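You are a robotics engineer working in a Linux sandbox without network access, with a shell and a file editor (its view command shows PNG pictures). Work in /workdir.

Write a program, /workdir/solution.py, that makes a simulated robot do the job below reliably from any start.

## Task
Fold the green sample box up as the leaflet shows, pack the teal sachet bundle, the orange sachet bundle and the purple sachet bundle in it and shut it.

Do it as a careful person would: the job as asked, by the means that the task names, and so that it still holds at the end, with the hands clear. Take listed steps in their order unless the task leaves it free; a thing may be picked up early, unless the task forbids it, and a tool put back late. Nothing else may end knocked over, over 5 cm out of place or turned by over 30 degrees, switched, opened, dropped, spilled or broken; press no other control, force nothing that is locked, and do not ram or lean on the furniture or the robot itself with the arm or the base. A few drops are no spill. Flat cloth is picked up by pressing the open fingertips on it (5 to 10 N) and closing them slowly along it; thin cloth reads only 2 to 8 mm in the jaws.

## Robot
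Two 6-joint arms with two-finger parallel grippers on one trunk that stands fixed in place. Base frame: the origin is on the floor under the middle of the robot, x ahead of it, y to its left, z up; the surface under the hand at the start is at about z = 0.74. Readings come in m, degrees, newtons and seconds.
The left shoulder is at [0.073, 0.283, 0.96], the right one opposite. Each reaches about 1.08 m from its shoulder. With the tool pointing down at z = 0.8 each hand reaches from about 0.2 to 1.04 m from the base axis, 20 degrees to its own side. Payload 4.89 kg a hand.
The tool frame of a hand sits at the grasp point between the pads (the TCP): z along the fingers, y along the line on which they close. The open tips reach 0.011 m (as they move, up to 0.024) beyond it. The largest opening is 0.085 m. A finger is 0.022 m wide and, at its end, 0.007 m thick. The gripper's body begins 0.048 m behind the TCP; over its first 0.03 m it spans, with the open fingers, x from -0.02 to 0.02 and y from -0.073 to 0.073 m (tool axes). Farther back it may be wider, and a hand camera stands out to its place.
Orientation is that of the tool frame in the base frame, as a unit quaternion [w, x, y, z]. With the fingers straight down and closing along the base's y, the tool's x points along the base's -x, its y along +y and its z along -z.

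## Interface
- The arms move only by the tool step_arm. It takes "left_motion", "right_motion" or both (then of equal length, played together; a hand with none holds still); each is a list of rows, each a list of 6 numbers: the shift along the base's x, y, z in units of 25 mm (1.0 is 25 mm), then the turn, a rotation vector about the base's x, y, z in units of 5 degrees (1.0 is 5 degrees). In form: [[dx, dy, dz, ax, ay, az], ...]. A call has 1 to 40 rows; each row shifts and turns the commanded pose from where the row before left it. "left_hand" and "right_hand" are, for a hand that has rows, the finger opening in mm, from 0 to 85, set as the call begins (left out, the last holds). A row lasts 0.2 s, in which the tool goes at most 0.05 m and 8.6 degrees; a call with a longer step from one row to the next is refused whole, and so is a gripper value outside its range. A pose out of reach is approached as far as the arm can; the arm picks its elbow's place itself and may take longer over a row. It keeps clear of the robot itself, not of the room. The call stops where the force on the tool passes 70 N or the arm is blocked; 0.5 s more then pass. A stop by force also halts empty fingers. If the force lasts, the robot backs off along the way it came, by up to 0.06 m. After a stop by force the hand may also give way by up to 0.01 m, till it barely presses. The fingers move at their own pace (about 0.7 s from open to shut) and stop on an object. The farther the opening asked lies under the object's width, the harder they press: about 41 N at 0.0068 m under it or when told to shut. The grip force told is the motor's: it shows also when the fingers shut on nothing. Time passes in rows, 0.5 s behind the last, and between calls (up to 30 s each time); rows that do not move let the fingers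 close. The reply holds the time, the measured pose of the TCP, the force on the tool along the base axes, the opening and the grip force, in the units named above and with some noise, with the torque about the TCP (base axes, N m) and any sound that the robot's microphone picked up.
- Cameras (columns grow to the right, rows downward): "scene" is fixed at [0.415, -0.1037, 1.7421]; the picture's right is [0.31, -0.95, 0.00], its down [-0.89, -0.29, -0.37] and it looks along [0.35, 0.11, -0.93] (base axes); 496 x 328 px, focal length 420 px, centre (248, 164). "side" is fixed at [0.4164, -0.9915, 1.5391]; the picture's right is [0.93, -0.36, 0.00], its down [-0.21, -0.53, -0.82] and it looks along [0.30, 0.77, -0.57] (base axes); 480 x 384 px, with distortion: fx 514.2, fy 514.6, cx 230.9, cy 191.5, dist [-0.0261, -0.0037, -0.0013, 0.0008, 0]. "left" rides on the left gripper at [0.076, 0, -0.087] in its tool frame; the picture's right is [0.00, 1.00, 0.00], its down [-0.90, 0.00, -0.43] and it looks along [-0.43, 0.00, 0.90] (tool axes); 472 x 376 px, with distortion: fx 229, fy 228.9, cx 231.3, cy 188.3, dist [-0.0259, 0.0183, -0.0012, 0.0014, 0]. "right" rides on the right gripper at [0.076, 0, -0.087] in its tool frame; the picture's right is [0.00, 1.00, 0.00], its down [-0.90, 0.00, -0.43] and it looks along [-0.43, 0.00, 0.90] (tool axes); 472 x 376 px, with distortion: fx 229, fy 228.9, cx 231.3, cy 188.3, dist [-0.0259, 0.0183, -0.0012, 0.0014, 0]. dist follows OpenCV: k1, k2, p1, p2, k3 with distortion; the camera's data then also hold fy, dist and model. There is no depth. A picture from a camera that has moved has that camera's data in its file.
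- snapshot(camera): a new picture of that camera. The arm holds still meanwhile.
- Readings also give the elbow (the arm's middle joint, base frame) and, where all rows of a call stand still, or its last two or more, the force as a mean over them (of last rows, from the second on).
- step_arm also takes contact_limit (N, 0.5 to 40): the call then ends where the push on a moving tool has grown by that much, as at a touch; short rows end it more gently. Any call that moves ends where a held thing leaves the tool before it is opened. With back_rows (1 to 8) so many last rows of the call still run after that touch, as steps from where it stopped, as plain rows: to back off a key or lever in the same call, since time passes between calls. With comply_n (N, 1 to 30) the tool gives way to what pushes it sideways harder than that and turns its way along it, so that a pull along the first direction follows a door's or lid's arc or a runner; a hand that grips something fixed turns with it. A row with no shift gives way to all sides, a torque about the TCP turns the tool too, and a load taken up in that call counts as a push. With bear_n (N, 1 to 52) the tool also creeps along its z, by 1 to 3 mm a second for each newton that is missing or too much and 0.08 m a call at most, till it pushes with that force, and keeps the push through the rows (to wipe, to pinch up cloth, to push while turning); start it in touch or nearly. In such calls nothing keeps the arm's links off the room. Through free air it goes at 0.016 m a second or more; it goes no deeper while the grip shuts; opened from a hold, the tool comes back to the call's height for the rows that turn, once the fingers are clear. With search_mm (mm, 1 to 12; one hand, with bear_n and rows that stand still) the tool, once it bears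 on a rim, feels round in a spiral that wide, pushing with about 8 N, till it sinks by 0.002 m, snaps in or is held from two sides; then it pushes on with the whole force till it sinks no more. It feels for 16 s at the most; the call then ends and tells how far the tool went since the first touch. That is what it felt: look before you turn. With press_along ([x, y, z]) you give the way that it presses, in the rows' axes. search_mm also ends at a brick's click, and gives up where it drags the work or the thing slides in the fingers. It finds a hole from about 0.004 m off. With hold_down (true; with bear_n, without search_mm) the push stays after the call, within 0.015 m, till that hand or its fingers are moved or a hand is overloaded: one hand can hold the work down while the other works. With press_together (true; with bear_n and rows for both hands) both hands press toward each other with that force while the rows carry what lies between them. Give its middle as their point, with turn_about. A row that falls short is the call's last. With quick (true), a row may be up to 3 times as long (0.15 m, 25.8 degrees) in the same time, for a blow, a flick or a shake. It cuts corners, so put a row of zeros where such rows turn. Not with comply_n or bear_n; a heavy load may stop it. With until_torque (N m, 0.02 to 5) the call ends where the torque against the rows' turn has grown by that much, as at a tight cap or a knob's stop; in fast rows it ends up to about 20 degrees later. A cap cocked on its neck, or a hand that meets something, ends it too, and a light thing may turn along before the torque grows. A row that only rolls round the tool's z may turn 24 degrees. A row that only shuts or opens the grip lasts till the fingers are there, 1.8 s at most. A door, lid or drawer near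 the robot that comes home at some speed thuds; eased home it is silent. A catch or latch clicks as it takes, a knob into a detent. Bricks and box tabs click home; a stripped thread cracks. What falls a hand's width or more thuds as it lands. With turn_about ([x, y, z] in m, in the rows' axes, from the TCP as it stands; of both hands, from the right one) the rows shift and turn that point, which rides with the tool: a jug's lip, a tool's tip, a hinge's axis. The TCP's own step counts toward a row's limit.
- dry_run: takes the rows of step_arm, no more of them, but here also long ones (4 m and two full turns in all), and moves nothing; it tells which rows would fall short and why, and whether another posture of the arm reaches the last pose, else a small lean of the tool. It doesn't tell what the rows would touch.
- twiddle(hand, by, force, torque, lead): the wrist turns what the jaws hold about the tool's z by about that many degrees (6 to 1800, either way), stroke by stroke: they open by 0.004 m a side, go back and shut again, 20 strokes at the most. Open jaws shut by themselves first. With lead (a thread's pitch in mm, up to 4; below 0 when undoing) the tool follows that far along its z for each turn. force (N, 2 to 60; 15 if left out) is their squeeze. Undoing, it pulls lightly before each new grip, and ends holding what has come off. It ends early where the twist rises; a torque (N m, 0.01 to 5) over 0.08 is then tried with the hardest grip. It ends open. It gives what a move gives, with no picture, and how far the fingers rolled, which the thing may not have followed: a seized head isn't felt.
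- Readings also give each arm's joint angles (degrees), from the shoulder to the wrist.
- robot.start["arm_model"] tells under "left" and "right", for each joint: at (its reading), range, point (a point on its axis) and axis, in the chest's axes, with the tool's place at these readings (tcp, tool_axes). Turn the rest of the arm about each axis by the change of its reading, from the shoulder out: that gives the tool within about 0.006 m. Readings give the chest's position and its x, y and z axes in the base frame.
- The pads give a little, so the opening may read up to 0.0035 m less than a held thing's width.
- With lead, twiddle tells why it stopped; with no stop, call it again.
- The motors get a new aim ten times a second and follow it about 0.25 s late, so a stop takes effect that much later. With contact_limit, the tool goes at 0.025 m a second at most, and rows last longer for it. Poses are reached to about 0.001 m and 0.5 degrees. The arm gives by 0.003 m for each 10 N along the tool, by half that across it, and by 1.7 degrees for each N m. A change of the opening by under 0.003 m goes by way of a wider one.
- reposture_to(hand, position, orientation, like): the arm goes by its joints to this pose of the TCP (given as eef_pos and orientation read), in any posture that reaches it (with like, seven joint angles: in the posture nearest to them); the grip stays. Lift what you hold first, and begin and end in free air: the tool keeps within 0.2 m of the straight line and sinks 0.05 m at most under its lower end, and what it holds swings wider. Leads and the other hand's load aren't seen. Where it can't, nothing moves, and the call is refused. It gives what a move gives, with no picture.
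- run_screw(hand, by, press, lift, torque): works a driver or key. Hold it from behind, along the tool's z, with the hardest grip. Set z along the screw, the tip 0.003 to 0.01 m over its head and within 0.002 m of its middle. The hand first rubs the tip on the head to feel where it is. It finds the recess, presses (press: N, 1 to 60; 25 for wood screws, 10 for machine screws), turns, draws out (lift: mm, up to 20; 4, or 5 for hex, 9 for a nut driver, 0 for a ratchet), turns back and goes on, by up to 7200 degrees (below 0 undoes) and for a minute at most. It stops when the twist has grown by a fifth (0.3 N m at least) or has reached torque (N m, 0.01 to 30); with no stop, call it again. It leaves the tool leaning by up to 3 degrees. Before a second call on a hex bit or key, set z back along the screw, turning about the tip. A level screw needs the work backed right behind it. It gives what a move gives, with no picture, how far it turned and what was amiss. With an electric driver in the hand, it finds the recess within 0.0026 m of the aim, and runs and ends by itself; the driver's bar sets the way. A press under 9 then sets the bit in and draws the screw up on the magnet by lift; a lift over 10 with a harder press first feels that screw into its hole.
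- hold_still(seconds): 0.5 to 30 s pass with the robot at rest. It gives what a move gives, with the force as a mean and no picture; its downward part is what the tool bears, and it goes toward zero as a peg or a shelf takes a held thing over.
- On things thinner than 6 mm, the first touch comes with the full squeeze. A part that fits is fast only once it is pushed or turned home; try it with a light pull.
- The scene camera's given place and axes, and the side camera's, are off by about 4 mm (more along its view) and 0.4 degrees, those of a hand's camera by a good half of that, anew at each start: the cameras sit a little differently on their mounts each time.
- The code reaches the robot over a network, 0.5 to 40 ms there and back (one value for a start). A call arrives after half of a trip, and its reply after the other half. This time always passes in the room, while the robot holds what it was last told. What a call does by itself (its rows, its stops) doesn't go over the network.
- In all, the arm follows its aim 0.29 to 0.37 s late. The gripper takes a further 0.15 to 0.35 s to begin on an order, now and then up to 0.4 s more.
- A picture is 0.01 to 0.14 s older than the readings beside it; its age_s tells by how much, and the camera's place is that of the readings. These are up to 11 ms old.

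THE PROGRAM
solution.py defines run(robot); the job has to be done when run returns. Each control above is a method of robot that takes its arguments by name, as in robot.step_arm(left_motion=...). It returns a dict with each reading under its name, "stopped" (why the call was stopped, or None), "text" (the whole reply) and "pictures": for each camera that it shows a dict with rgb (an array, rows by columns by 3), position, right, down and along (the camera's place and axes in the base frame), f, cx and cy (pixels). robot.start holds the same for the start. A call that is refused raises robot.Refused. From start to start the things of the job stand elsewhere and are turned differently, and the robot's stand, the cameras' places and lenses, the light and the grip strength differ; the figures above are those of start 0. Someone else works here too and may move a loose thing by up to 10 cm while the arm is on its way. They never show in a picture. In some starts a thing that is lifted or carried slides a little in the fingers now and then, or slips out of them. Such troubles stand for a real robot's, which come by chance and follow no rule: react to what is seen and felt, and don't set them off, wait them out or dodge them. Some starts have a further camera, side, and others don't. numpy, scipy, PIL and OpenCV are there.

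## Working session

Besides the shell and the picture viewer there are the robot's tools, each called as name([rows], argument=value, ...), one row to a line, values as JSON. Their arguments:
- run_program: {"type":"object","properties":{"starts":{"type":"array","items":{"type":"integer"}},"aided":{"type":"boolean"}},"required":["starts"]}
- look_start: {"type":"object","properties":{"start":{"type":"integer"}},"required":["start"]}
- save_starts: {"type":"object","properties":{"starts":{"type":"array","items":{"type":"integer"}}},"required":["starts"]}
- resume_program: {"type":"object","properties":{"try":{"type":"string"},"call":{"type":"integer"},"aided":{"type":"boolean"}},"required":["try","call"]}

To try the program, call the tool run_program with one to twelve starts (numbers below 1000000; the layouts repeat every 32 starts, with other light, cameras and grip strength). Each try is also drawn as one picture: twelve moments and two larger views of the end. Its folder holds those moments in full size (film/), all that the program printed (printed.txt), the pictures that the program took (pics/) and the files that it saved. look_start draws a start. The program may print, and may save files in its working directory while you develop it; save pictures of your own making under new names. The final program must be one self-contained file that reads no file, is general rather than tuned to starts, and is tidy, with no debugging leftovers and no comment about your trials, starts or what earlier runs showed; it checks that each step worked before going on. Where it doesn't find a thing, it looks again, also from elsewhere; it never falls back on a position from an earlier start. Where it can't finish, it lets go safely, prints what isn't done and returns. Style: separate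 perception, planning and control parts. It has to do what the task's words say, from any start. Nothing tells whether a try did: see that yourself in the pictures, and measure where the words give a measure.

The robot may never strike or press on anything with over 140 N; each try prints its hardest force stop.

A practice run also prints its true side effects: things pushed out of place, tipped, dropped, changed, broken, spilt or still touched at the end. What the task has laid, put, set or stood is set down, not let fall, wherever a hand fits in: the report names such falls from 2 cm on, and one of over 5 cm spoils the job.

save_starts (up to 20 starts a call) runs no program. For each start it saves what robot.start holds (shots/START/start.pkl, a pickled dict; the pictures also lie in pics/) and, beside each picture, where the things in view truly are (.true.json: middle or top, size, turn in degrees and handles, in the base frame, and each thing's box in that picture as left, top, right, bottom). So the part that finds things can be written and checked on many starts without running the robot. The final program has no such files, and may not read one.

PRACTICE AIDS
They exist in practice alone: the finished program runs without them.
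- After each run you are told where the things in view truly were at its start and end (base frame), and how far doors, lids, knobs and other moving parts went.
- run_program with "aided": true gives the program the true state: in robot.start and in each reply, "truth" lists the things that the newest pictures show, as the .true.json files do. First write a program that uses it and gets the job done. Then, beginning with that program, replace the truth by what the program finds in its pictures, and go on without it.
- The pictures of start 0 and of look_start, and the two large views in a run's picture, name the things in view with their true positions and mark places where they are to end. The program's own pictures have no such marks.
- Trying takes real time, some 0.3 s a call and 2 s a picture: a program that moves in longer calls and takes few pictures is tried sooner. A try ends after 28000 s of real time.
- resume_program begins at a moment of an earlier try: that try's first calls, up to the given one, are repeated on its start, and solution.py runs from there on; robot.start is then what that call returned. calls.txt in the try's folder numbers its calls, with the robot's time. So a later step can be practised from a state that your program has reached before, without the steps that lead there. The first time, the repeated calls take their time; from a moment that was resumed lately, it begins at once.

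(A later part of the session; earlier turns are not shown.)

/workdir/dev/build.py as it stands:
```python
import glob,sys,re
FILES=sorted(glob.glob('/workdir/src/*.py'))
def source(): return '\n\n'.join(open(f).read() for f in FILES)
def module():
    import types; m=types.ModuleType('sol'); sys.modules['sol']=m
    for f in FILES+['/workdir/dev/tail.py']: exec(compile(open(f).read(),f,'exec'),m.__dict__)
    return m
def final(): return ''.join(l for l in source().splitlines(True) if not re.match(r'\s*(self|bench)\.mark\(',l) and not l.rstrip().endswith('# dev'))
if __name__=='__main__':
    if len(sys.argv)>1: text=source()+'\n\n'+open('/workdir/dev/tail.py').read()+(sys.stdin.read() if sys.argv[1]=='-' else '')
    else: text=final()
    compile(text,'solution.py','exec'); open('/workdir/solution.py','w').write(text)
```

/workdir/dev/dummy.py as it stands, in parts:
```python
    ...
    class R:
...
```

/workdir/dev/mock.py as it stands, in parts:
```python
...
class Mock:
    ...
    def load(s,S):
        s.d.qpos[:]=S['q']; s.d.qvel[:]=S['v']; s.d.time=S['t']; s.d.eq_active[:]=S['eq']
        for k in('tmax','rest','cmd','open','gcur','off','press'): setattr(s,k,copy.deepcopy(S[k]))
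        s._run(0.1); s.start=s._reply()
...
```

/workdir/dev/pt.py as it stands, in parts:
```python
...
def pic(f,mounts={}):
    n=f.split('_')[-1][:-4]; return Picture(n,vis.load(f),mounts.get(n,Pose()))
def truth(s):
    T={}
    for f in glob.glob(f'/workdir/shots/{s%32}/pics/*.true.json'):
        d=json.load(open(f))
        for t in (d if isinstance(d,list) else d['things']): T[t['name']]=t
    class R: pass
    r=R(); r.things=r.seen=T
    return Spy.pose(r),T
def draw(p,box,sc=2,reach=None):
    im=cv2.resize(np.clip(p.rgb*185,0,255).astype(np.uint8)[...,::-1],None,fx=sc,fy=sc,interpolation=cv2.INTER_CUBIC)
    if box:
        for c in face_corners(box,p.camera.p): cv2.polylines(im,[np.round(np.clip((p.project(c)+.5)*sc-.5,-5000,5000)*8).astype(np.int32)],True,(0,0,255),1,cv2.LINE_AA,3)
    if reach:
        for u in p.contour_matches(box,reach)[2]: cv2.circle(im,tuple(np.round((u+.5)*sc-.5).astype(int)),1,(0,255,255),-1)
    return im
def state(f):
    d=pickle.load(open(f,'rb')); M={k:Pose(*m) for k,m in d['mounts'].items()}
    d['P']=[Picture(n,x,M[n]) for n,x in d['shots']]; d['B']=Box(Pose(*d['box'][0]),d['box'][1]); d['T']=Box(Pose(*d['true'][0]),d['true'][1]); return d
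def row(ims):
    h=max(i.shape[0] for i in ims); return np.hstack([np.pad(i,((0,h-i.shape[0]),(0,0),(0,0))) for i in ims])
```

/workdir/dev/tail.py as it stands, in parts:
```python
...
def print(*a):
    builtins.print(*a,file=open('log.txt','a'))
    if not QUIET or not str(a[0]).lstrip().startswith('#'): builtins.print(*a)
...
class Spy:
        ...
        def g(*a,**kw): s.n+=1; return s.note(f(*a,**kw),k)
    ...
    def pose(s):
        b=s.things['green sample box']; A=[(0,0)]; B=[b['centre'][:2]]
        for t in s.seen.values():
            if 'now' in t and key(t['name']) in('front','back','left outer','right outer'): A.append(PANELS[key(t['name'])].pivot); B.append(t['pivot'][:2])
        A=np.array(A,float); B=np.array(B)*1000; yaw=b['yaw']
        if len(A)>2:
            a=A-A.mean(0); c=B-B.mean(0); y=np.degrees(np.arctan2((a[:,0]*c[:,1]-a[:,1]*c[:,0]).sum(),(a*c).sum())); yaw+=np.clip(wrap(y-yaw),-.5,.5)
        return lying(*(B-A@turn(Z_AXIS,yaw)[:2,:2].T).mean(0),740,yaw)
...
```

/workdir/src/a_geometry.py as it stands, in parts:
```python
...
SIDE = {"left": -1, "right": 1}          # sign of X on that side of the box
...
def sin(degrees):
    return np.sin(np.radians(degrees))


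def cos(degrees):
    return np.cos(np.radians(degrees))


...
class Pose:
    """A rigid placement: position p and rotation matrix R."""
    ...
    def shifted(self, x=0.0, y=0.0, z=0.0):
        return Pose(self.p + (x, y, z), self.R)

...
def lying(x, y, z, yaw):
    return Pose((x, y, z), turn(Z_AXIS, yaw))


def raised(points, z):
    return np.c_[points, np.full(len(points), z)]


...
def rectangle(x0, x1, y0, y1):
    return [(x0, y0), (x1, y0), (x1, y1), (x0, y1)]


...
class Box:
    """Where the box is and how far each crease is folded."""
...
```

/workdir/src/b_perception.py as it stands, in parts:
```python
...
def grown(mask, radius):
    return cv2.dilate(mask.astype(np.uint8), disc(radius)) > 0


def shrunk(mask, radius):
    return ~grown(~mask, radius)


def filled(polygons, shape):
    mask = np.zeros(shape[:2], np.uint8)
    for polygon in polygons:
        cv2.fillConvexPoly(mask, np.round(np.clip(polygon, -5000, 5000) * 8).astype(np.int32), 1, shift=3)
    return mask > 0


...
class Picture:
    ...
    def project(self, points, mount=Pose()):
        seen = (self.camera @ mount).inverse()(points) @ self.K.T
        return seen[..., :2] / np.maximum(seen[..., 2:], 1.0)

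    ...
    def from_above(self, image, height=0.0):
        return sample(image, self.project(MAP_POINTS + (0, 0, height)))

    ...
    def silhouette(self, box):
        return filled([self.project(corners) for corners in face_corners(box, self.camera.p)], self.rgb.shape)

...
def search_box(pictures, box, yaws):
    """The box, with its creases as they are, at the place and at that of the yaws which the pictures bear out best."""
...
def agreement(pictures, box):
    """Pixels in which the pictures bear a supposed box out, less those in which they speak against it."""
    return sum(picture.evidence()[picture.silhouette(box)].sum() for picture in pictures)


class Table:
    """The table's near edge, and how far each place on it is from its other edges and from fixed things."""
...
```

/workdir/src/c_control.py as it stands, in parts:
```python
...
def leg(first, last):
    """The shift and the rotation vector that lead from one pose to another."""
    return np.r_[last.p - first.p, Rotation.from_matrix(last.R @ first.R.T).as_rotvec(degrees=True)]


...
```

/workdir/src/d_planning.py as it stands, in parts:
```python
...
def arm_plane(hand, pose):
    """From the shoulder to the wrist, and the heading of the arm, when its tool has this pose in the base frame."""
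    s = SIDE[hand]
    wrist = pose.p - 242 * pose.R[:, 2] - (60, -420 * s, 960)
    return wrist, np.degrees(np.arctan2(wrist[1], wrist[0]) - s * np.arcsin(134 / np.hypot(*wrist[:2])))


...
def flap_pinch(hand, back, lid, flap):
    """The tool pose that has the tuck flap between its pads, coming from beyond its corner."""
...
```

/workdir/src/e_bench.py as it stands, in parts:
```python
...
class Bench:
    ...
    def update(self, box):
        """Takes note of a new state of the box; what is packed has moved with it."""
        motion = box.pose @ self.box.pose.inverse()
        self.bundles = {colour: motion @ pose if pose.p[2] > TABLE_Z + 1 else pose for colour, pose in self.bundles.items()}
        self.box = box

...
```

```bash
cd /workdir; ls runs/053_start12/film; sed -n 236,256p runs/053_start12/calls.txt; cat dev/sheet.py dev/crop.py; grep -n "tab" runs/053_start12/printed.txt | head; python3 - <<'E'
import json,glob
for f in glob.glob('/workdir/shots/12/pics/*scene.true.json'):
    d=json.load(open(f))
    for t in (d if isinstance(d,list) else d['things']): print(str(t)[:330])
E
```

```text
00_0s.png
01_54s.png
02_106s.png
03_149s.png
04_204s.png
05_289s.png
06_395s.png
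07_481s.png
08_548s.png
09_588s.png
10_671s.png
11_747s.png
236 547.9 s step_arm
237 551.2 s step_arm
238 553.8 s step_arm
239 554.9 s step_arm
240 555.8 s step_arm
241 558.0 s step_arm
242 559.4 s step_arm
243 560.8 s step_arm
244 562.2 s step_arm
245 563.7 s step_arm
246 565.1 s step_arm
247 567.4 s step_arm
248 568.4 s step_arm
249 569.8 s step_arm
250 571.5 s step_arm
251 573.7 s step_arm
252 575.9 s step_arm
253 577.0 s step_arm
254 578.6 s step_arm
255 579.8 s step_arm
256 582.8 s step_arm
import sys
from PIL import Image, ImageDraw
def sheet(files,out,cols=4,scale=1.0,labels=None):
    ims=[Image.open(f).convert('RGB') for f in files]
    w=int(max(i.width for i in ims)*scale); h=int(max(i.height for i in ims)*scale)
    rows=(len(ims)+cols-1)//cols
    S=Image.new('RGB',(w*cols,h*rows))
    for k,im in enumerate(ims):
        im=im.resize((int(im.width*scale),int(im.height*scale)),Image.LANCZOS)
        ImageDraw.Draw(im).text((3,3),labels[k] if labels else files[k][-28:],fill=(255,255,0))
        S.paste(im,((k%cols)*w,(k//cols)*h))
    S.save(out)
if __name__=='__main__':
    sheet(sys.argv[4:],sys.argv[1],int(sys.argv[2]),float(sys.argv[3]))
import sys,cv2,numpy as np
# crop.py out cols scale x0 y0 x1 y1 files
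o,c,s=sys.argv[1],int(sys.argv[2]),float(sys.argv[3]); x0,y0,x1,y1=map(int,sys.argv[4:8]); I=[]
for f in sys.argv[8:]:
    i=cv2.resize(cv2.imread(f)[y0:y1,x0:x1],None,fx=s,fy=s,interpolation=cv2.INTER_CUBIC); cv2.putText(i,f.split('/')[-1],(2,12),0,.4,(0,255,255),1); I.append(i)
while len(I)%c: I.append(I[0]*0)
cv2.imwrite(o,np.vstack([np.hstack(I[k:k+c]) for k in range(0,len(I),c)]))
{'name': 'green sample box', 'centre': [0.866, -0.057, 0.741], 'size': [0.216, 0.103, 0.003], 'yaw': 98.0, 'tilt': 0, 'foot_top_z': [0.74, 0.743], 'box': [214, 132, 281, 177]}
{'name': 'teal sachet bundle', 'centre': [0.739, 0.205, 0.751], 'size': [0.069, 0.052, 0.022], 'yaw': 176.0, 'tilt': 0, 'foot_top_z': [0.74, 0.762], 'box': [169, 191, 187, 213]}
{'name': 'green sample box inside', 'top': [0.862, -0.058, 0.743], 'size': [0.172, 0.076], 'yaw': 98.0}
{'name': 'orange sachet bundle', 'centre': [1.051, 0.052, 0.751], 'size': [0.069, 0.052, 0.022], 'yaw': 165.0, 'tilt': 0, 'foot_top_z': [0.74, 0.762], 'box': [200, 99, 217, 120]}
{'name': 'purple sachet bundle', 'centre': [0.897, -0.356, 0.751], 'size': [0.069, 0.052, 0.022], 'yaw': 61.0, 'tilt': 0, 'foot_top_z': [0.74, 0.762], 'box': [316, 120, 340, 141]}
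{'name': 'green sample box right lid wing', 'centre': [0.694, 0.038, 0.741], 'handles': [[0.682, 0.054, 0.741]], 'moves': 'turns', 'axis': [0.99, 0.13, 0.0], 'pivot': [0.699, 0.018, 0.741], 'now': 0.0, 'shut_open': [90.0, 0.0], 'box': [221, 192, 237, 217]}
{'name': 'green sample box right inner wall', 'centre': [0.84, 0.138, 0.741], 'handles': [[0.837, 0.157, 0.741]], 'moves': 'turns', 'axis': [0.99, 0.13, 0.0], 'pivot': [0.843, 0.111, 0.741], 'now': -0.0, 'shut_open': [90.0, 0.0], 'box': [183, 156, 205, 185]}
{'name': 'green sample box left lid wing', 'centre': [0.725, -0.194, 0.741], 'handles': [[0.717, -0.213, 0.741]], 'moves': 'turns', 'axis': [-0.99, -0.13, 0.0], 'pivot': [0.725, -0.174, 0.741], 'now': 0.0, 'shut_open': [90.0, 0.0], 'box': [283, 174, 302, 199]}
{'name': 'green sample box right back ear', 'centre': [0.772, 0.059, 0.741], 'handles': [[0.773, 0.076, 0.741]], 'moves': 'turns', 'axis': [0.99, 0.13, 0.0], 'pivot': [0.773, 0.036, 0.741], 'now': 0.0, 'shut_open': [90.0, 0.0], 'box': [210, 178, 227, 192]}
{'name': 'green sample box right wall top', 'centre': [0.844, 0.108, 0.741], 'moves': 'turns', 'axis': [0.99, 0.13, 0.0], 'pivot': [0.844, 0.105, 0.741], 'now': -0.0, 'shut_open': [90.0, 0.0], 'box': [197, 155, 206, 181]}
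{'name': 'green sample box left back ear', 'centre': [0.805, -0.194, 0.741], 'handles': [[0.811, -0.21, 0.741]], 'moves': 'turns', 'axis': [-0.99, -0.13, 0.0], 'pivot': [0.8, -0.172, 0.741], 'now': 0.0, 'shut_open': [90.0, 0.0], 'box': [280, 156, 296, 173]}
{'name': 'green sample box right outer wall', 'centre': [0.848, 0.078, 0.741], 'moves': 'turns', 'axis': [0.99, 0.13, 0.0], 'pivot': [0.851, 0.05, 0.741], 'now': -0.0, 'shut_open': [90.0, 0.0], 'box': [198, 150, 222, 182]}
{'name': 'green sample box tuck flap', 'centre': [0.637, -0.088, 0.741], 'handles': [[0.621, -0.09, 0.741]], 'moves': 'turns', 'axis': [-0.13, 0.99, 0.0], 'pivot': [0.661, -0.085, 0.741], 'now': -0.0, 'shut_open': [90.0, 0.0], 'box': [239, 202, 294, 230]}
{'name': 'green sample box left inner wall', 'centre': [0.892, -0.252, 0.741], 'handles': [[0.894, -0.272, 0.741]], 'moves': 'turns', 'axis': [-0.99, -0.13, 0.0], 'pivot': [0.888, -0.226, 0.741], 'now': 0.0, 'shut_open': [90.0, 0.0], 'box': [288, 124, 310, 152]}
{'name': 'green sample box left wall top', 'centre': [0.888, -0.223, 0.741], 'moves': 'turns', 'axis': [-0.99, -0.13, 0.0], 'pivot': [0.887, -0.219, 0.741], 'now': -0.0, 'shut_open': [90.0, 0.0], 'box': [286, 127, 297, 153]}
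{'name': 'green sample box lid', 'centre': [0.71, -0.078, 0.741], 'moves': 'turns', 'axis': [-0.13, 0.99, 0.0], 'pivot': [0.76, -0.071, 0.741], 'now': -0.0, 'shut_open': [90.0, 0.0], 'box': [229, 174, 292, 219]}
```

```bash
cd /workdir; python3 - <<'E'
import sys; sys.path.insert(0,'dev')
from pt import *
d=state('runs/053_start12/state_259.pkl')
ims=[draw(p,d['T'],2) for p in d['P']]
cv2.imwrite('/tmp/a.png',np.vstack([row([ims[1],ims[2]])]))
d=state('runs/053_start6/state_026.pkl')
p=d['P'][0]
T=Table.__new__(Table); vars(T).update(d['table'])
import glob
fs=sorted(glob.glob('runs/053_start6/pics/*scene.png')); 
import builtins; builtins.print(fs[:8])
E
```

```text
['runs/053_start6/pics/000_scene.png', 'runs/053_start6/pics/002_scene.png', 'runs/053_start6/pics/007_scene.png', 'runs/053_start6/pics/011_scene.png', 'runs/053_start6/pics/015_scene.png', 'runs/053_start6/pics/021_scene.png', 'runs/053_start6/pics/027_scene.png', 'runs/053_start6/pics/033_scene.png']
```

View /tmp/a.png

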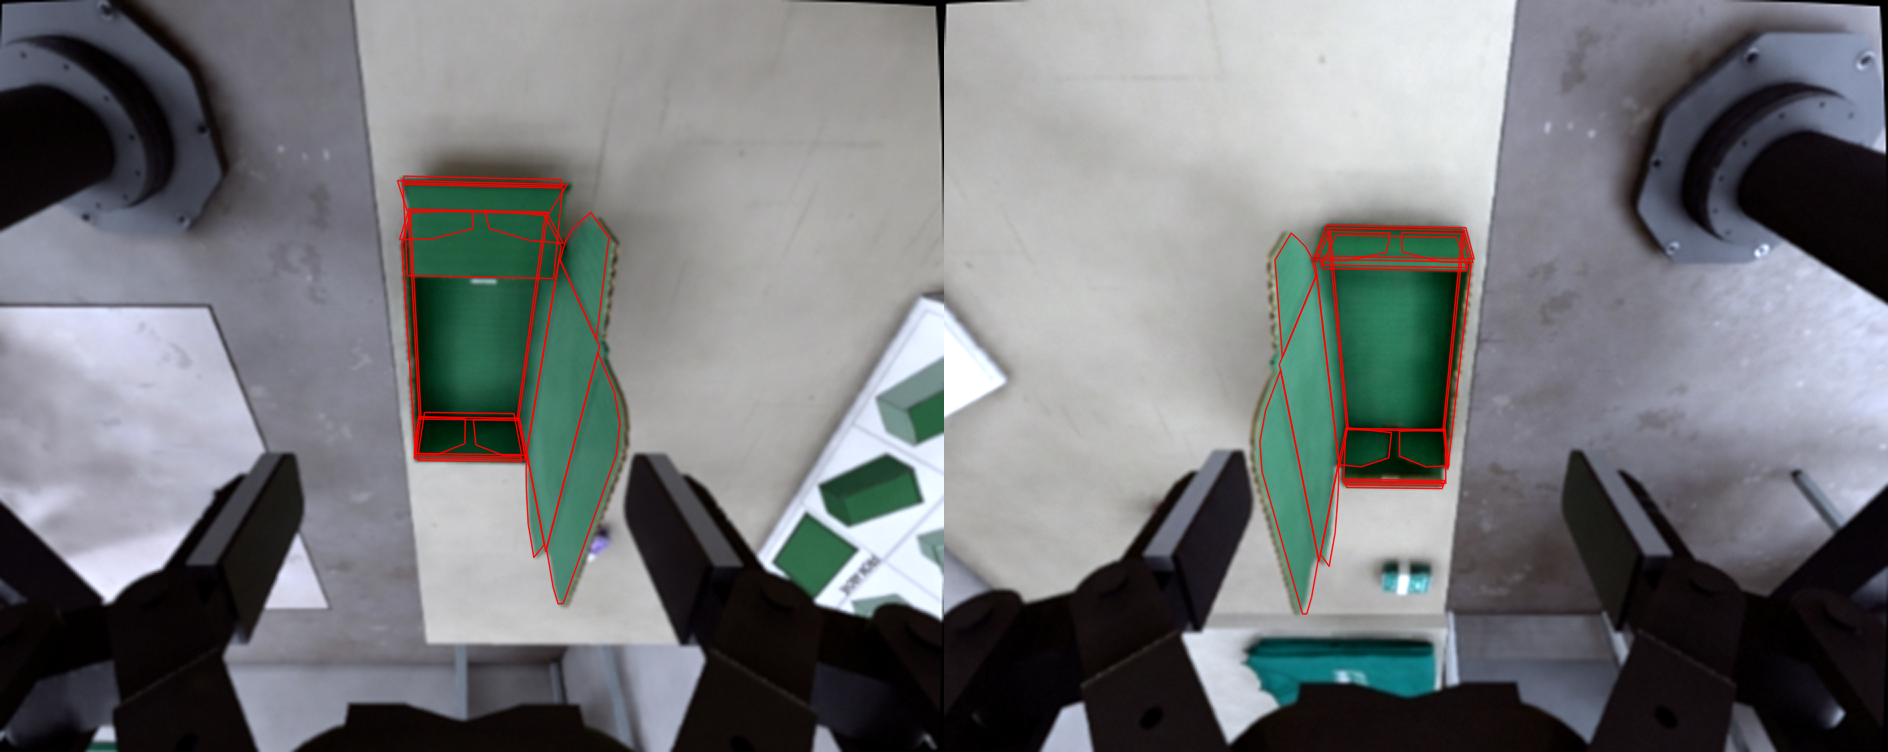

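```bash
cd /workdir; ls runs/053_start9/film; grep -h "no longer\|does not lie\|slipped\|not in the fingers" runs/0[345]*/printed.txt | sort | uniq -c; python3 dev/sheet.py /tmp/a.png 2 1.3 runs/053_start9/film/09* runs/053_start9/film/10* runs/053_start6/pics/021_scene.png runs/053_start9/pics/000_scene.png; sed -n 352,366p runs/053_start9/calls.txt
```

```text
00_0s.png
01_47s.png
02_85s.png
03_159s.png
04_237s.png
05_351s.png
06_452s.png
07_504s.png
08_561s.png
09_630s.png
10_690s.png
11_754s.png
      1 fold_side: the box is no longer where it was
      2 pack: the teal bundle slipped out of the fingers
      1 park: the orange bundle does not lie where it was set down
      1 park: the orange bundle is no longer where it was
      1 park: the teal bundle is not in the fingers
     16 slide: the box is no longer where it was
352 689.7 s step_arm
353 689.7 s snapshot
354 691.2 s step_arm
355 693.3 s step_arm
356 695.6 s step_arm
357 697.7 s step_arm
358 702.4 s step_arm
359 703.4 s step_arm
360 705.5 s step_arm
361 706.6 s step_arm
362 708.9 s step_arm
363 711.0 s step_arm
364 712.9 s step_arm
365 716.1 s step_arm
366 716.1 s snapshot
```

View /tmp/a.png

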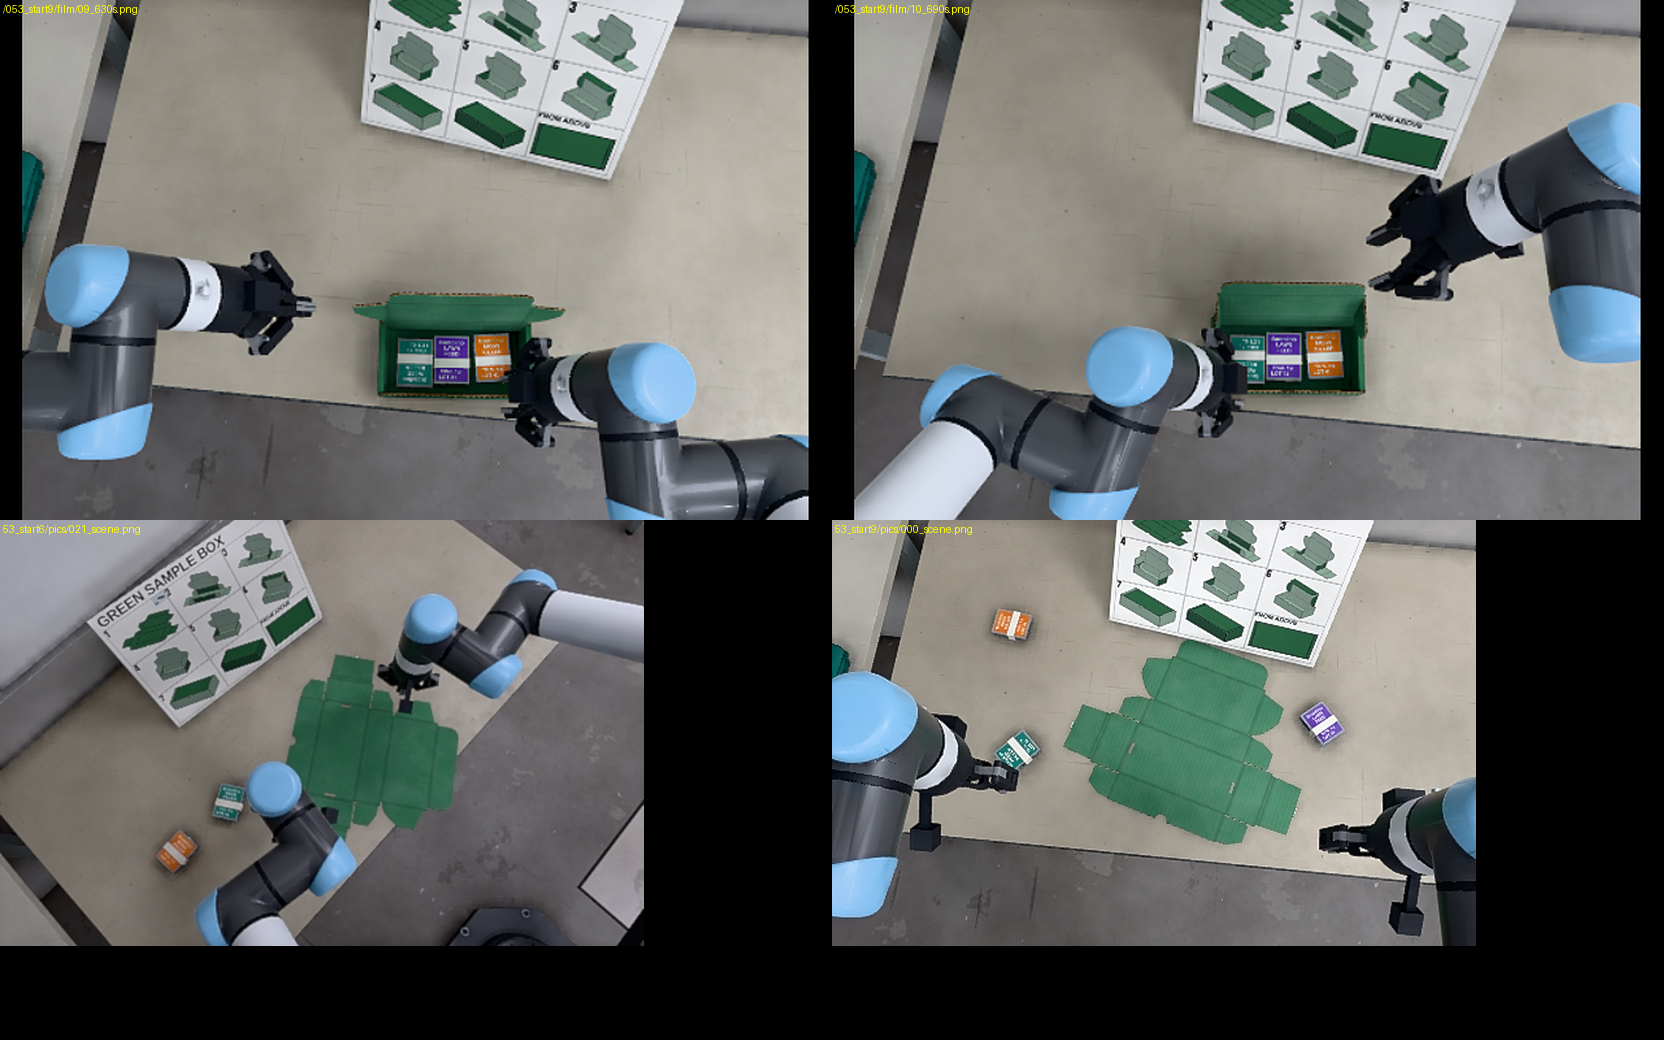

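```bash
cd /workdir; cat dev/dummy.py; python3 - <<'E'
import sys; sys.path.insert(0,'dev')
from pt import *
from builtins import print
def joints(hand,pose):
    wrist,heading=arm_plane(hand,pose); across=np.array([-sin(heading),cos(heading),0]); off=np.cross(pose.R[:,2],across); off/=np.linalg.norm(off)
    sh=np.array((60,-420*SIDE[hand],960))
    return wrist+sh, wrist-100*off+sh, wrist-134*SIDE[hand]*across-100*off+sh
for name,edge,b in (('9',578,lying(659,-28,740,-85.3)),('16',582,lying(660,-37,740,-88)),('4',574,lying(656,-29,740,-90.6)),('11',626,lying(704,-38,740,-93))):
    for lid in(-8,-20):
        p=b@flap_pinch('right',84,lid,108)
        print(name,lid,[j-(edge,0,740) for j in joints('right',p)])
E
```

```text
"""kinematic dry run: reach and wrist range of every skill"""
from pt import *
import pickle,inspect
def go(s,dx=0,dy=0,dyaw=0,edge=None):
    st=pickle.load(open(f'/workdir/shots/{s}/start.pkl','rb')); rep={}
    class R:
        start=st; Refused=KeyError; t=0
        def __init__(r): r.d=dict(st)
        def step_arm(r,**k):
            name=next((f.function for f in inspect.stack(0)[::-1] if f.function in('slide','park','pack','spread','shift_box','fold_front','lift_back','fold_back','fold_ears','fold_side','fold_wing','fold_flap','shut_lid','draw_in','withdraw')),'?')
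            for h in SIDE:
                if h+'_motion' in k:
                    p=b.hands.pose(h); n=len(k[h+'_motion'])
                    for row in k[h+'_motion']:
                        row=np.array(row); assert np.linalg.norm(row[:3])*25<=50 and np.linalg.norm(row[3:])*5<=8.6,(name,row)
                        p=Pose(p.p+row[:3]*25,turn(row[3:],5)@p.R); e=rep.setdefault(name,[999,0]); e[0]=min(e[0],spare_reach(h,p)); e[1]=max(e[1],abs(wrist_roll(h,p)))
                    r.d[h+'_eef_pos']=p.p/1000; r.d[h+'_orientation']=np.roll(Rotation.from_matrix(p.R).as_quat(),1)
                if h+'_hand' in k: r.d[h+'_opening']=k[h+'_hand']/1000
            r.t+=n*.2+.5; r.d['text']=''; return dict(r.d)
        def hold_still(r,seconds): r.t+=seconds; return dict(r.d)
    r=R(); b=S.Bench(r)
    P=[pic(f'/workdir/shots/{s}/pics/000_{c}.png') for c in('scene','left','right')]; tp,T=truth(s)
    b.bundles={c:lying(*np.array(T[c+' sachet bundle']['centre'][:2])*1000,740,T[c+' sachet bundle']['yaw']) for c in COLOURS}
    b.box=Box(tp); b.table=Table(P,b.box,b.bundles)
    S.Bench.mark=lambda *a:None; S.Bench.confirm=lambda s:None; S.Bench.inspect_bundles=lambda s,h,n:COLOURS; S.check_grip=lambda *a:None; S.Hands.holds=lambda s,h:True
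    S.has_moved=lambda *a:False; S.fit_bundle=lambda *a:(Pose(),0); S.Eyes.shoot=lambda s,*a:[None]*3; S.gap_between=lambda b:(0,82); S.clear_walls=lambda b:None
    def td(s,hand,pose,**k): s.move(hand,pose,speed=3); return 0
    S.Hands.touch_down=td
    def look(s,expected=()):
        s.withdraw(); s.box=s.box.with_angles(dict(expected))
        if s.box.angles['front']>0: s.box.pose=lying(*(work_place(s.table).p+(dx,dy,0)),-90+dyaw)
        if s.locked: s.box.angles.update(front=88,back=88)
    S.Bench.look=look
    for v in VIEWS: b.withdraw(v)
    try: fold_tray(b); pack_bundles(b); spread(b); draw_in(b,'teal'); draw_in(b,'orange'); shut_box(b)
    except Unfinished as e: print('UNF',e)
    print(s,f'e{b.table.edge:.0f} {r.t:.0f}s',' '.join(f'{k}:{v[0]:.0f}/{v[1]:.0f}' for k,v in rep.items()))
if __name__=='__main__':
    go(12,12.9,18,3.8); go(12,12.9,-18,-3.8); go(12,12.9,-18,3.8); go(12,12.9,18,-3.8); go(0,-19,-27,5.9)
9 -8 [array([ -71.9, -222.2,  135.4]), array([ -65.2, -221.2,   35.6]), array([ -46.6, -353.9,   35.6])]
9 -20 [array([ -50.6, -220.4,  180.5]), array([ -64. , -222.3,   81.5]), array([ -45.7, -355. ,   81.5])]
16 -8 [array([ -83.9, -223.8,  135.4]), array([ -77.3, -222.9,   35.6]), array([ -58.9, -355.6,   35.6])]
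16 -20 [array([ -62.5, -223. ,  180.5]), array([ -75.6, -224.8,   81.4]), array([ -57.8, -357.6,   81.4])]
4 -8 [array([ -88.2, -208.2,  135.4]), array([ -81.9, -207.1,   35.6]), array([ -58.4, -339. ,   35.6])]
4 -20 [array([ -66.8, -208.5,  180.5]), array([ -79.4, -210.6,   81.4]), array([ -57.1, -342.7,   81.4])]
11 -8 [array([ -99.6, -209.9,  135.4]), array([ -93.3, -208.9,   35.6]), array([ -72.2, -341.3,   35.6])]
11 -20 [array([ -78.2, -211.1,  180.5]), array([ -90.8, -213. ,   81.4]), array([ -70.8, -345.5,   81.4])]
```

```bash
cd /workdir; cat > dev/t10.py <<'E'
from pt import *
from builtins import print
import os
def moved2(picture,box):
    found=search_box([picture],box,box.pose.yaw+np.arange(-24,25,6))
    return found, agreement([picture],found)-agreement([picture],box)
rng=np.random.default_rng(0)
for run in sorted(glob.glob('/workdir/runs/053_start*')):
    states={int(f[-7:-4]):f for f in glob.glob(run+'/state_*.pkl')}
    res=[];res2=[]
    for f in sorted(glob.glob(run+'/pics/*_scene.png')):
        n=int(os.path.basename(f)[:3])
        if n==0 or os.path.exists(f'{run}/pics/{n+1:03d}_left.png'): continue
        if run.endswith('t6') and n>40: break
        k=max(s for s in states if s<n); d=pickle.load(open(states[k],'rb')); M={a:Pose(*m) for a,m in d['mounts'].items()}
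        B=Box(Pose(*d['box'][0]),d['box'][1]); p=pic(f,M); found,g=moved2(p,B)
        l=leg(B.pose,found.pose); area=p.silhouette(B).sum()
        res.append(f'{np.hypot(*l[:2]):.0f}/{l[5]:.0f}:{g:.0f}')
        a=rng.uniform(0,360); B2=Box(B.pose.shifted(20*cos(a),20*sin(a)),B.angles); found,g=moved2(p,B2); l=leg(B2.pose,found.pose)
        res2.append(f'{np.hypot(*l[:2]):.0f}/{l[5]:.0f}:{g:.0f}')
    print(run[-7:],' '.join(res)); print('    shifted',' '.join(res2))
E
cd dev; time python3 t10.py
```

```text
start11 2/0:-40 21/24:3174 8/0:147 1/0:-12 14/0:1027 4/0:239 1/0:71 1/0:29 101/0:1424 2/-0:11 2/-0:5 2/0:20 2/0:16 2/0:-6 30/0:26 4/0:15 12/0:403 870/18:1998 895/12:647 615/6:109
    shifted 18/0:2101 11/24:2094 27/0:2009 19/0:2141 20/0:812 24/0:2292 20/0:1875 21/0:706 109/0:2847 22/-0:1391 21/-0:921 22/0:793 21/0:1227 22/0:775 35/0:730 20/0:836 18/0:558 807/-12:2622 876/-24:1061 492/0:863
start12 1/0:5 70/24:3467 15/-12:1031 7/0:78 1/0:4 20/0:754 6/0:26 4/0:39 2/0:-5 2/0:-11 15/0:536 4/0:-23 3/0:23
    shifted 19/0:980 66/24:3083 32/-12:1056 16/0:410 20/0:1117 35/0:1932 26/0:1108 24/0:1110 22/0:556 23/0:827 36/0:1149 21/0:741 22/0:452
start13 1/0:-38 2/0:-47 6/0:133 2/0:-20 15/0:1358 6/0:132 4/0:47 4/0:-75 2/0:0 2/0:25 2/0:25 2/0:-46 3/0:-10 701/-18:139 18/-6:96 6/6:108 6/0:432 28/-24:312
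    shifted 19/0:1739 22/0:2078 18/0:1521 18/0:2881 14/0:396 26/0:2642 17/0:1715 22/0:2510 23/0:990 25/0:2053 22/0:1560 24/0:1750 22/0:1567 688/-6:869 18/0:494 30/6:1377 21/0:392 25/0:1091
start16 3/0:-30 1/0:3 1/0:-5 2/0:1 1/0:11 2/0:33 2/0:22 5/0:11 1/0:-9 1/0:-10 22/24:5 1/0:-6 909/-24:238 8/6:51 7/6:30 7/6:16 17/0:215 54/-6:1249 26/-6:525
    shifted 22/0:573 20/0:595 19/0:1005 22/0:887 21/0:507 19/0:873 20/0:350 20/0:185 25/0:568 21/0:674 24/24:173 19/0:485 912/-18:827 22/6:241 18/6:313 27/6:426 7/0:41 45/-6:1014 45/-6:1113
start25 3/0:22 7/0:125 3/0:113 4/0:82 2/-24:1933 5/0:46 8/-0:420 15/6:822 22/0:1266 7/0:160 4/0:-16 24/-6:616 2/0:-36 3/0:26 3/0:38 3/0:1 2/-0:-35 8/6:26 6/6:93 1/0:19 33/0:538 2/0:-13
    shifted 17/0:178 14/0:636 23/0:1649 16/0:563 22/-24:2154 17/0:1118 30/-0:1851 35/6:2194 9/0:154 17/0:890 19/0:444 15/-6:364 23/0:1560 22/0:640 23/0:1182 27/0:419 23/-0:500 886/-12:443 29/6:874 19/0:166 13/0:209 20/0:292
_start4 3/0:-9 57/24:3515 9/0:512 2/0:-12 22/0:1257 7/0:303 4/0:65 4/0:39 24/-12:80 4/0:5 4/0:0 4/0:-5 3/0:-39 2/0:-28 12/-12:153 1/0:5 8/0:308 779/6:4070
    shifted 21/0:2169 38/24:2540 29/0:2855 20/0:2247 17/0:740 27/0:2426 23/0:1729 22/0:1273 39/-6:1179 23/0:487 22/0:859 22/0:848 23/0:513 22/0:1466 12/-6:157 24/0:1077 12/0:825 596/-24:4084
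_start6 2/0:-14 2/0:-17
    shifted 18/0:1093 22/0:1751
_start9 2/0:-25 3/0:-104 2/-0:36 24/0:1752 6/0:215 3/0:21 3/0:-70 1/0:-10 3/0:-24 2/0:-60 1/0:-21 1/0:-8 1/0:-6 19/0:-36 4/0:-15 43/6:2443 18/-12:139
    shifted 22/0:1383 23/0:1670 19/-0:1676 44/0:5058 25/0:2428 23/0:2304 21/0:1728 23/0:1320 23/0:1582 22/0:1990 21/0:946 23/0:1970 24/0:774 31/0:495 22/0:599 32/6:1607 5/-12:319
real	0m32.387s
user	0m32.051s
sys	0m0.585s
```

```bash
cd /workdir; python3 - <<'E'
import sys; sys.path.insert(0,'dev')
from pt import *
from builtins import print
ims=[]
for s in (6,11,12,13,16,25,4,9):
    d=state(f'runs/053_start{s}/state_016.pkl'); p=d['P'][0]; room=d['table']['room']
    top=np.clip(p.from_above(p.rgb)*170,0,255).astype(np.uint8)[...,::-1].copy()
    cs,_=cv2.findContours((room>0).astype(np.uint8),cv2.RETR_LIST,cv2.CHAIN_APPROX_NONE); cv2.drawContours(top,cs,-1,(0,0,255),1)
    ims.append(cv2.resize(top[::-1,::-1],None,fx=1.4,fy=1.4))
cv2.imwrite('/tmp/a.png',np.vstack([row(ims[:3]),row(ims[3:6]),row(ims[6:]+[ims[0]*0])]))
E
```

```text
(no output)
```

View /tmp/a.png

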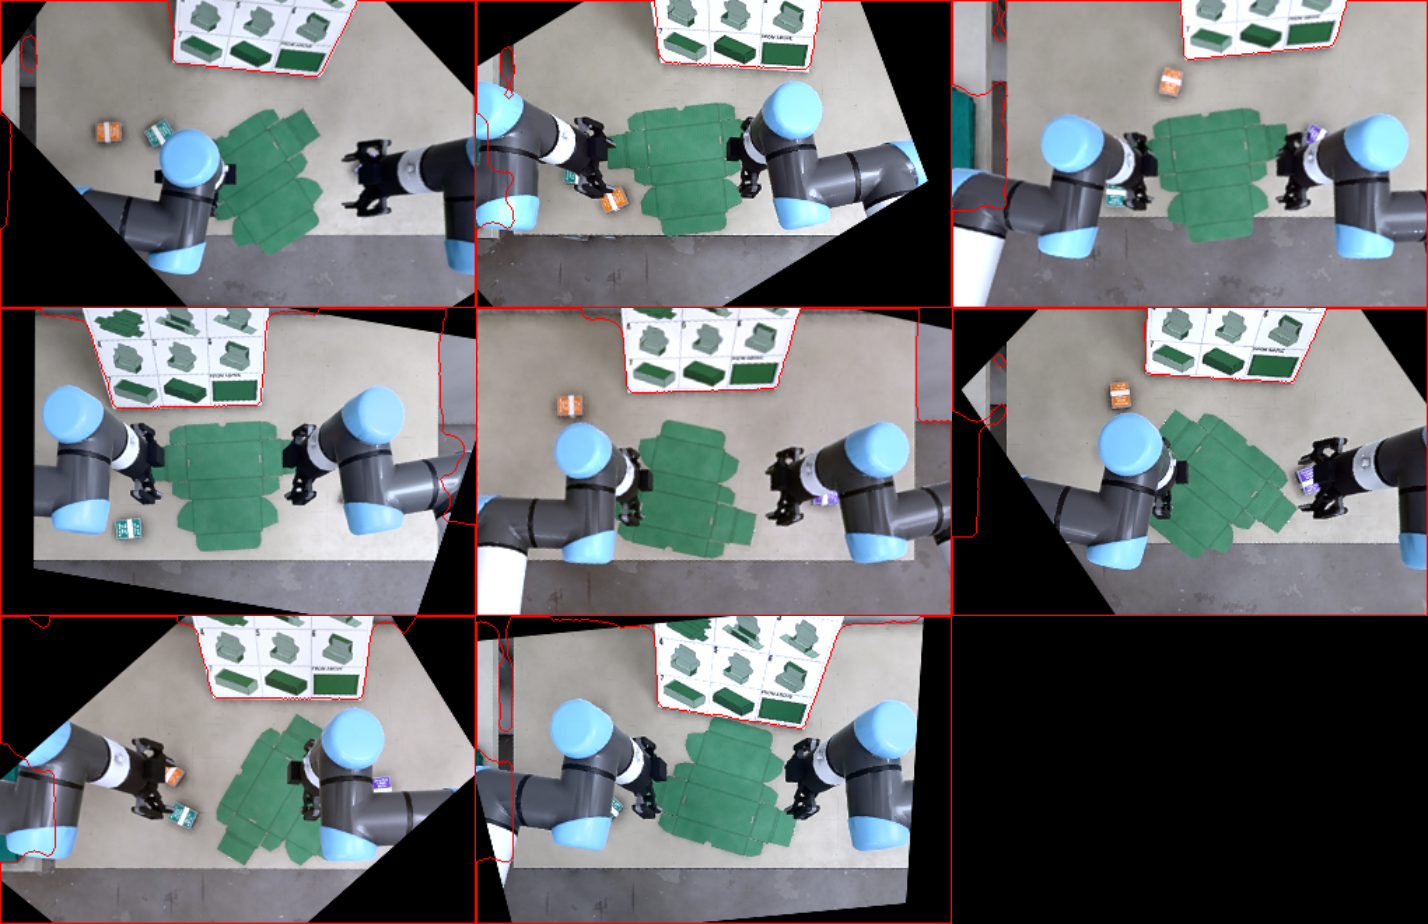

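```bash
cd /workdir; python3 - <<'E'
import sys; sys.path.insert(0,'dev')
from pt import *
from builtins import print
d=state('runs/053_start6/state_016.pkl'); M={a:Pose(*m) for a,m in d['mounts'].items()}
p=pic('runs/053_start6/pics/021_scene.png',M)
im=draw(p,None,2); m=cv2.resize((p.green&~grown(p.silhouette(d['B']),4)).astype(np.uint8),None,fx=2,fy=2,interpolation=0)>0; im[m]=(0,0,255); cv2.imwrite('/tmp/a.png',im)
# hues of teal bundle and blank in all shots and runs
for s in range(32):
    tp,T=truth(s); o=[]
    for c in('scene','left','right'):
        p=pic(f'/workdir/shots/{s}/pics/000_{c}.png'); t=T['teal sachet bundle']; b=lying(*np.array(t['centre'][:2])*1000,762,t['yaw'])
        m=filled([p.project(b(raised(rectangle(-31,31,-23,23),0)))],p.rgb.shape)&(p.saturation>.3)&(p.value>.2); g=shrunk(p.silhouette(Box(tp)),3)&(p.saturation>.3)&(p.value>.2)
        o.append((f'{np.median(p.hue[m]):.0f}' if m.sum()>30 else '---')+'/'+(f'{np.median(p.hue[g]):.0f}' if g.sum()>30 else '---'))
    print(s,*o,end=' | ' if s%4<3 else '\n')
E
```

```text
0 182/159 187/160 ---/160 | 1 184/158 186/159 ---/158 | 2 184/159 186/160 185/158 | 3 191/156 185/159 187/159
4 186/156 185/158 ---/156 | 5 183/160 186/161 185/159 | 6 187/159 186/160 185/160 | 7 182/157 194/163 185/156
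8 186/160 188/161 ---/160 | 9 184/160 186/161 ---/160 | 10 184/159 187/159 ---/158 | 11 183/157 186/160 185/159
12 186/157 186/159 ---/158 | 13 186/160 185/161 ---/161 | 14 184/157 188/161 ---/158 | 15 186/157 186/159 187/159
16 185/154 185/157 ---/155 | 17 186/156 186/158 ---/156 | 18 182/155 185/156 ---/155 | 19 185/156 187/159 186/157
20 184/159 187/161 185/159 | 21 183/156 186/156 186/155 | 22 184/157 187/159 ---/157 | 23 185/158 186/160 ---/159
24 184/155 188/158 ---/155 | 25 185/158 187/159 186/159 | 26 186/160 186/161 ---/161 | 27 183/158 186/160 ---/157
28 183/157 187/159 ---/157 | 29 186/157 187/160 186/157 | 30 186/156 185/158 ---/158 | 31 185/159 187/161 187/160
```

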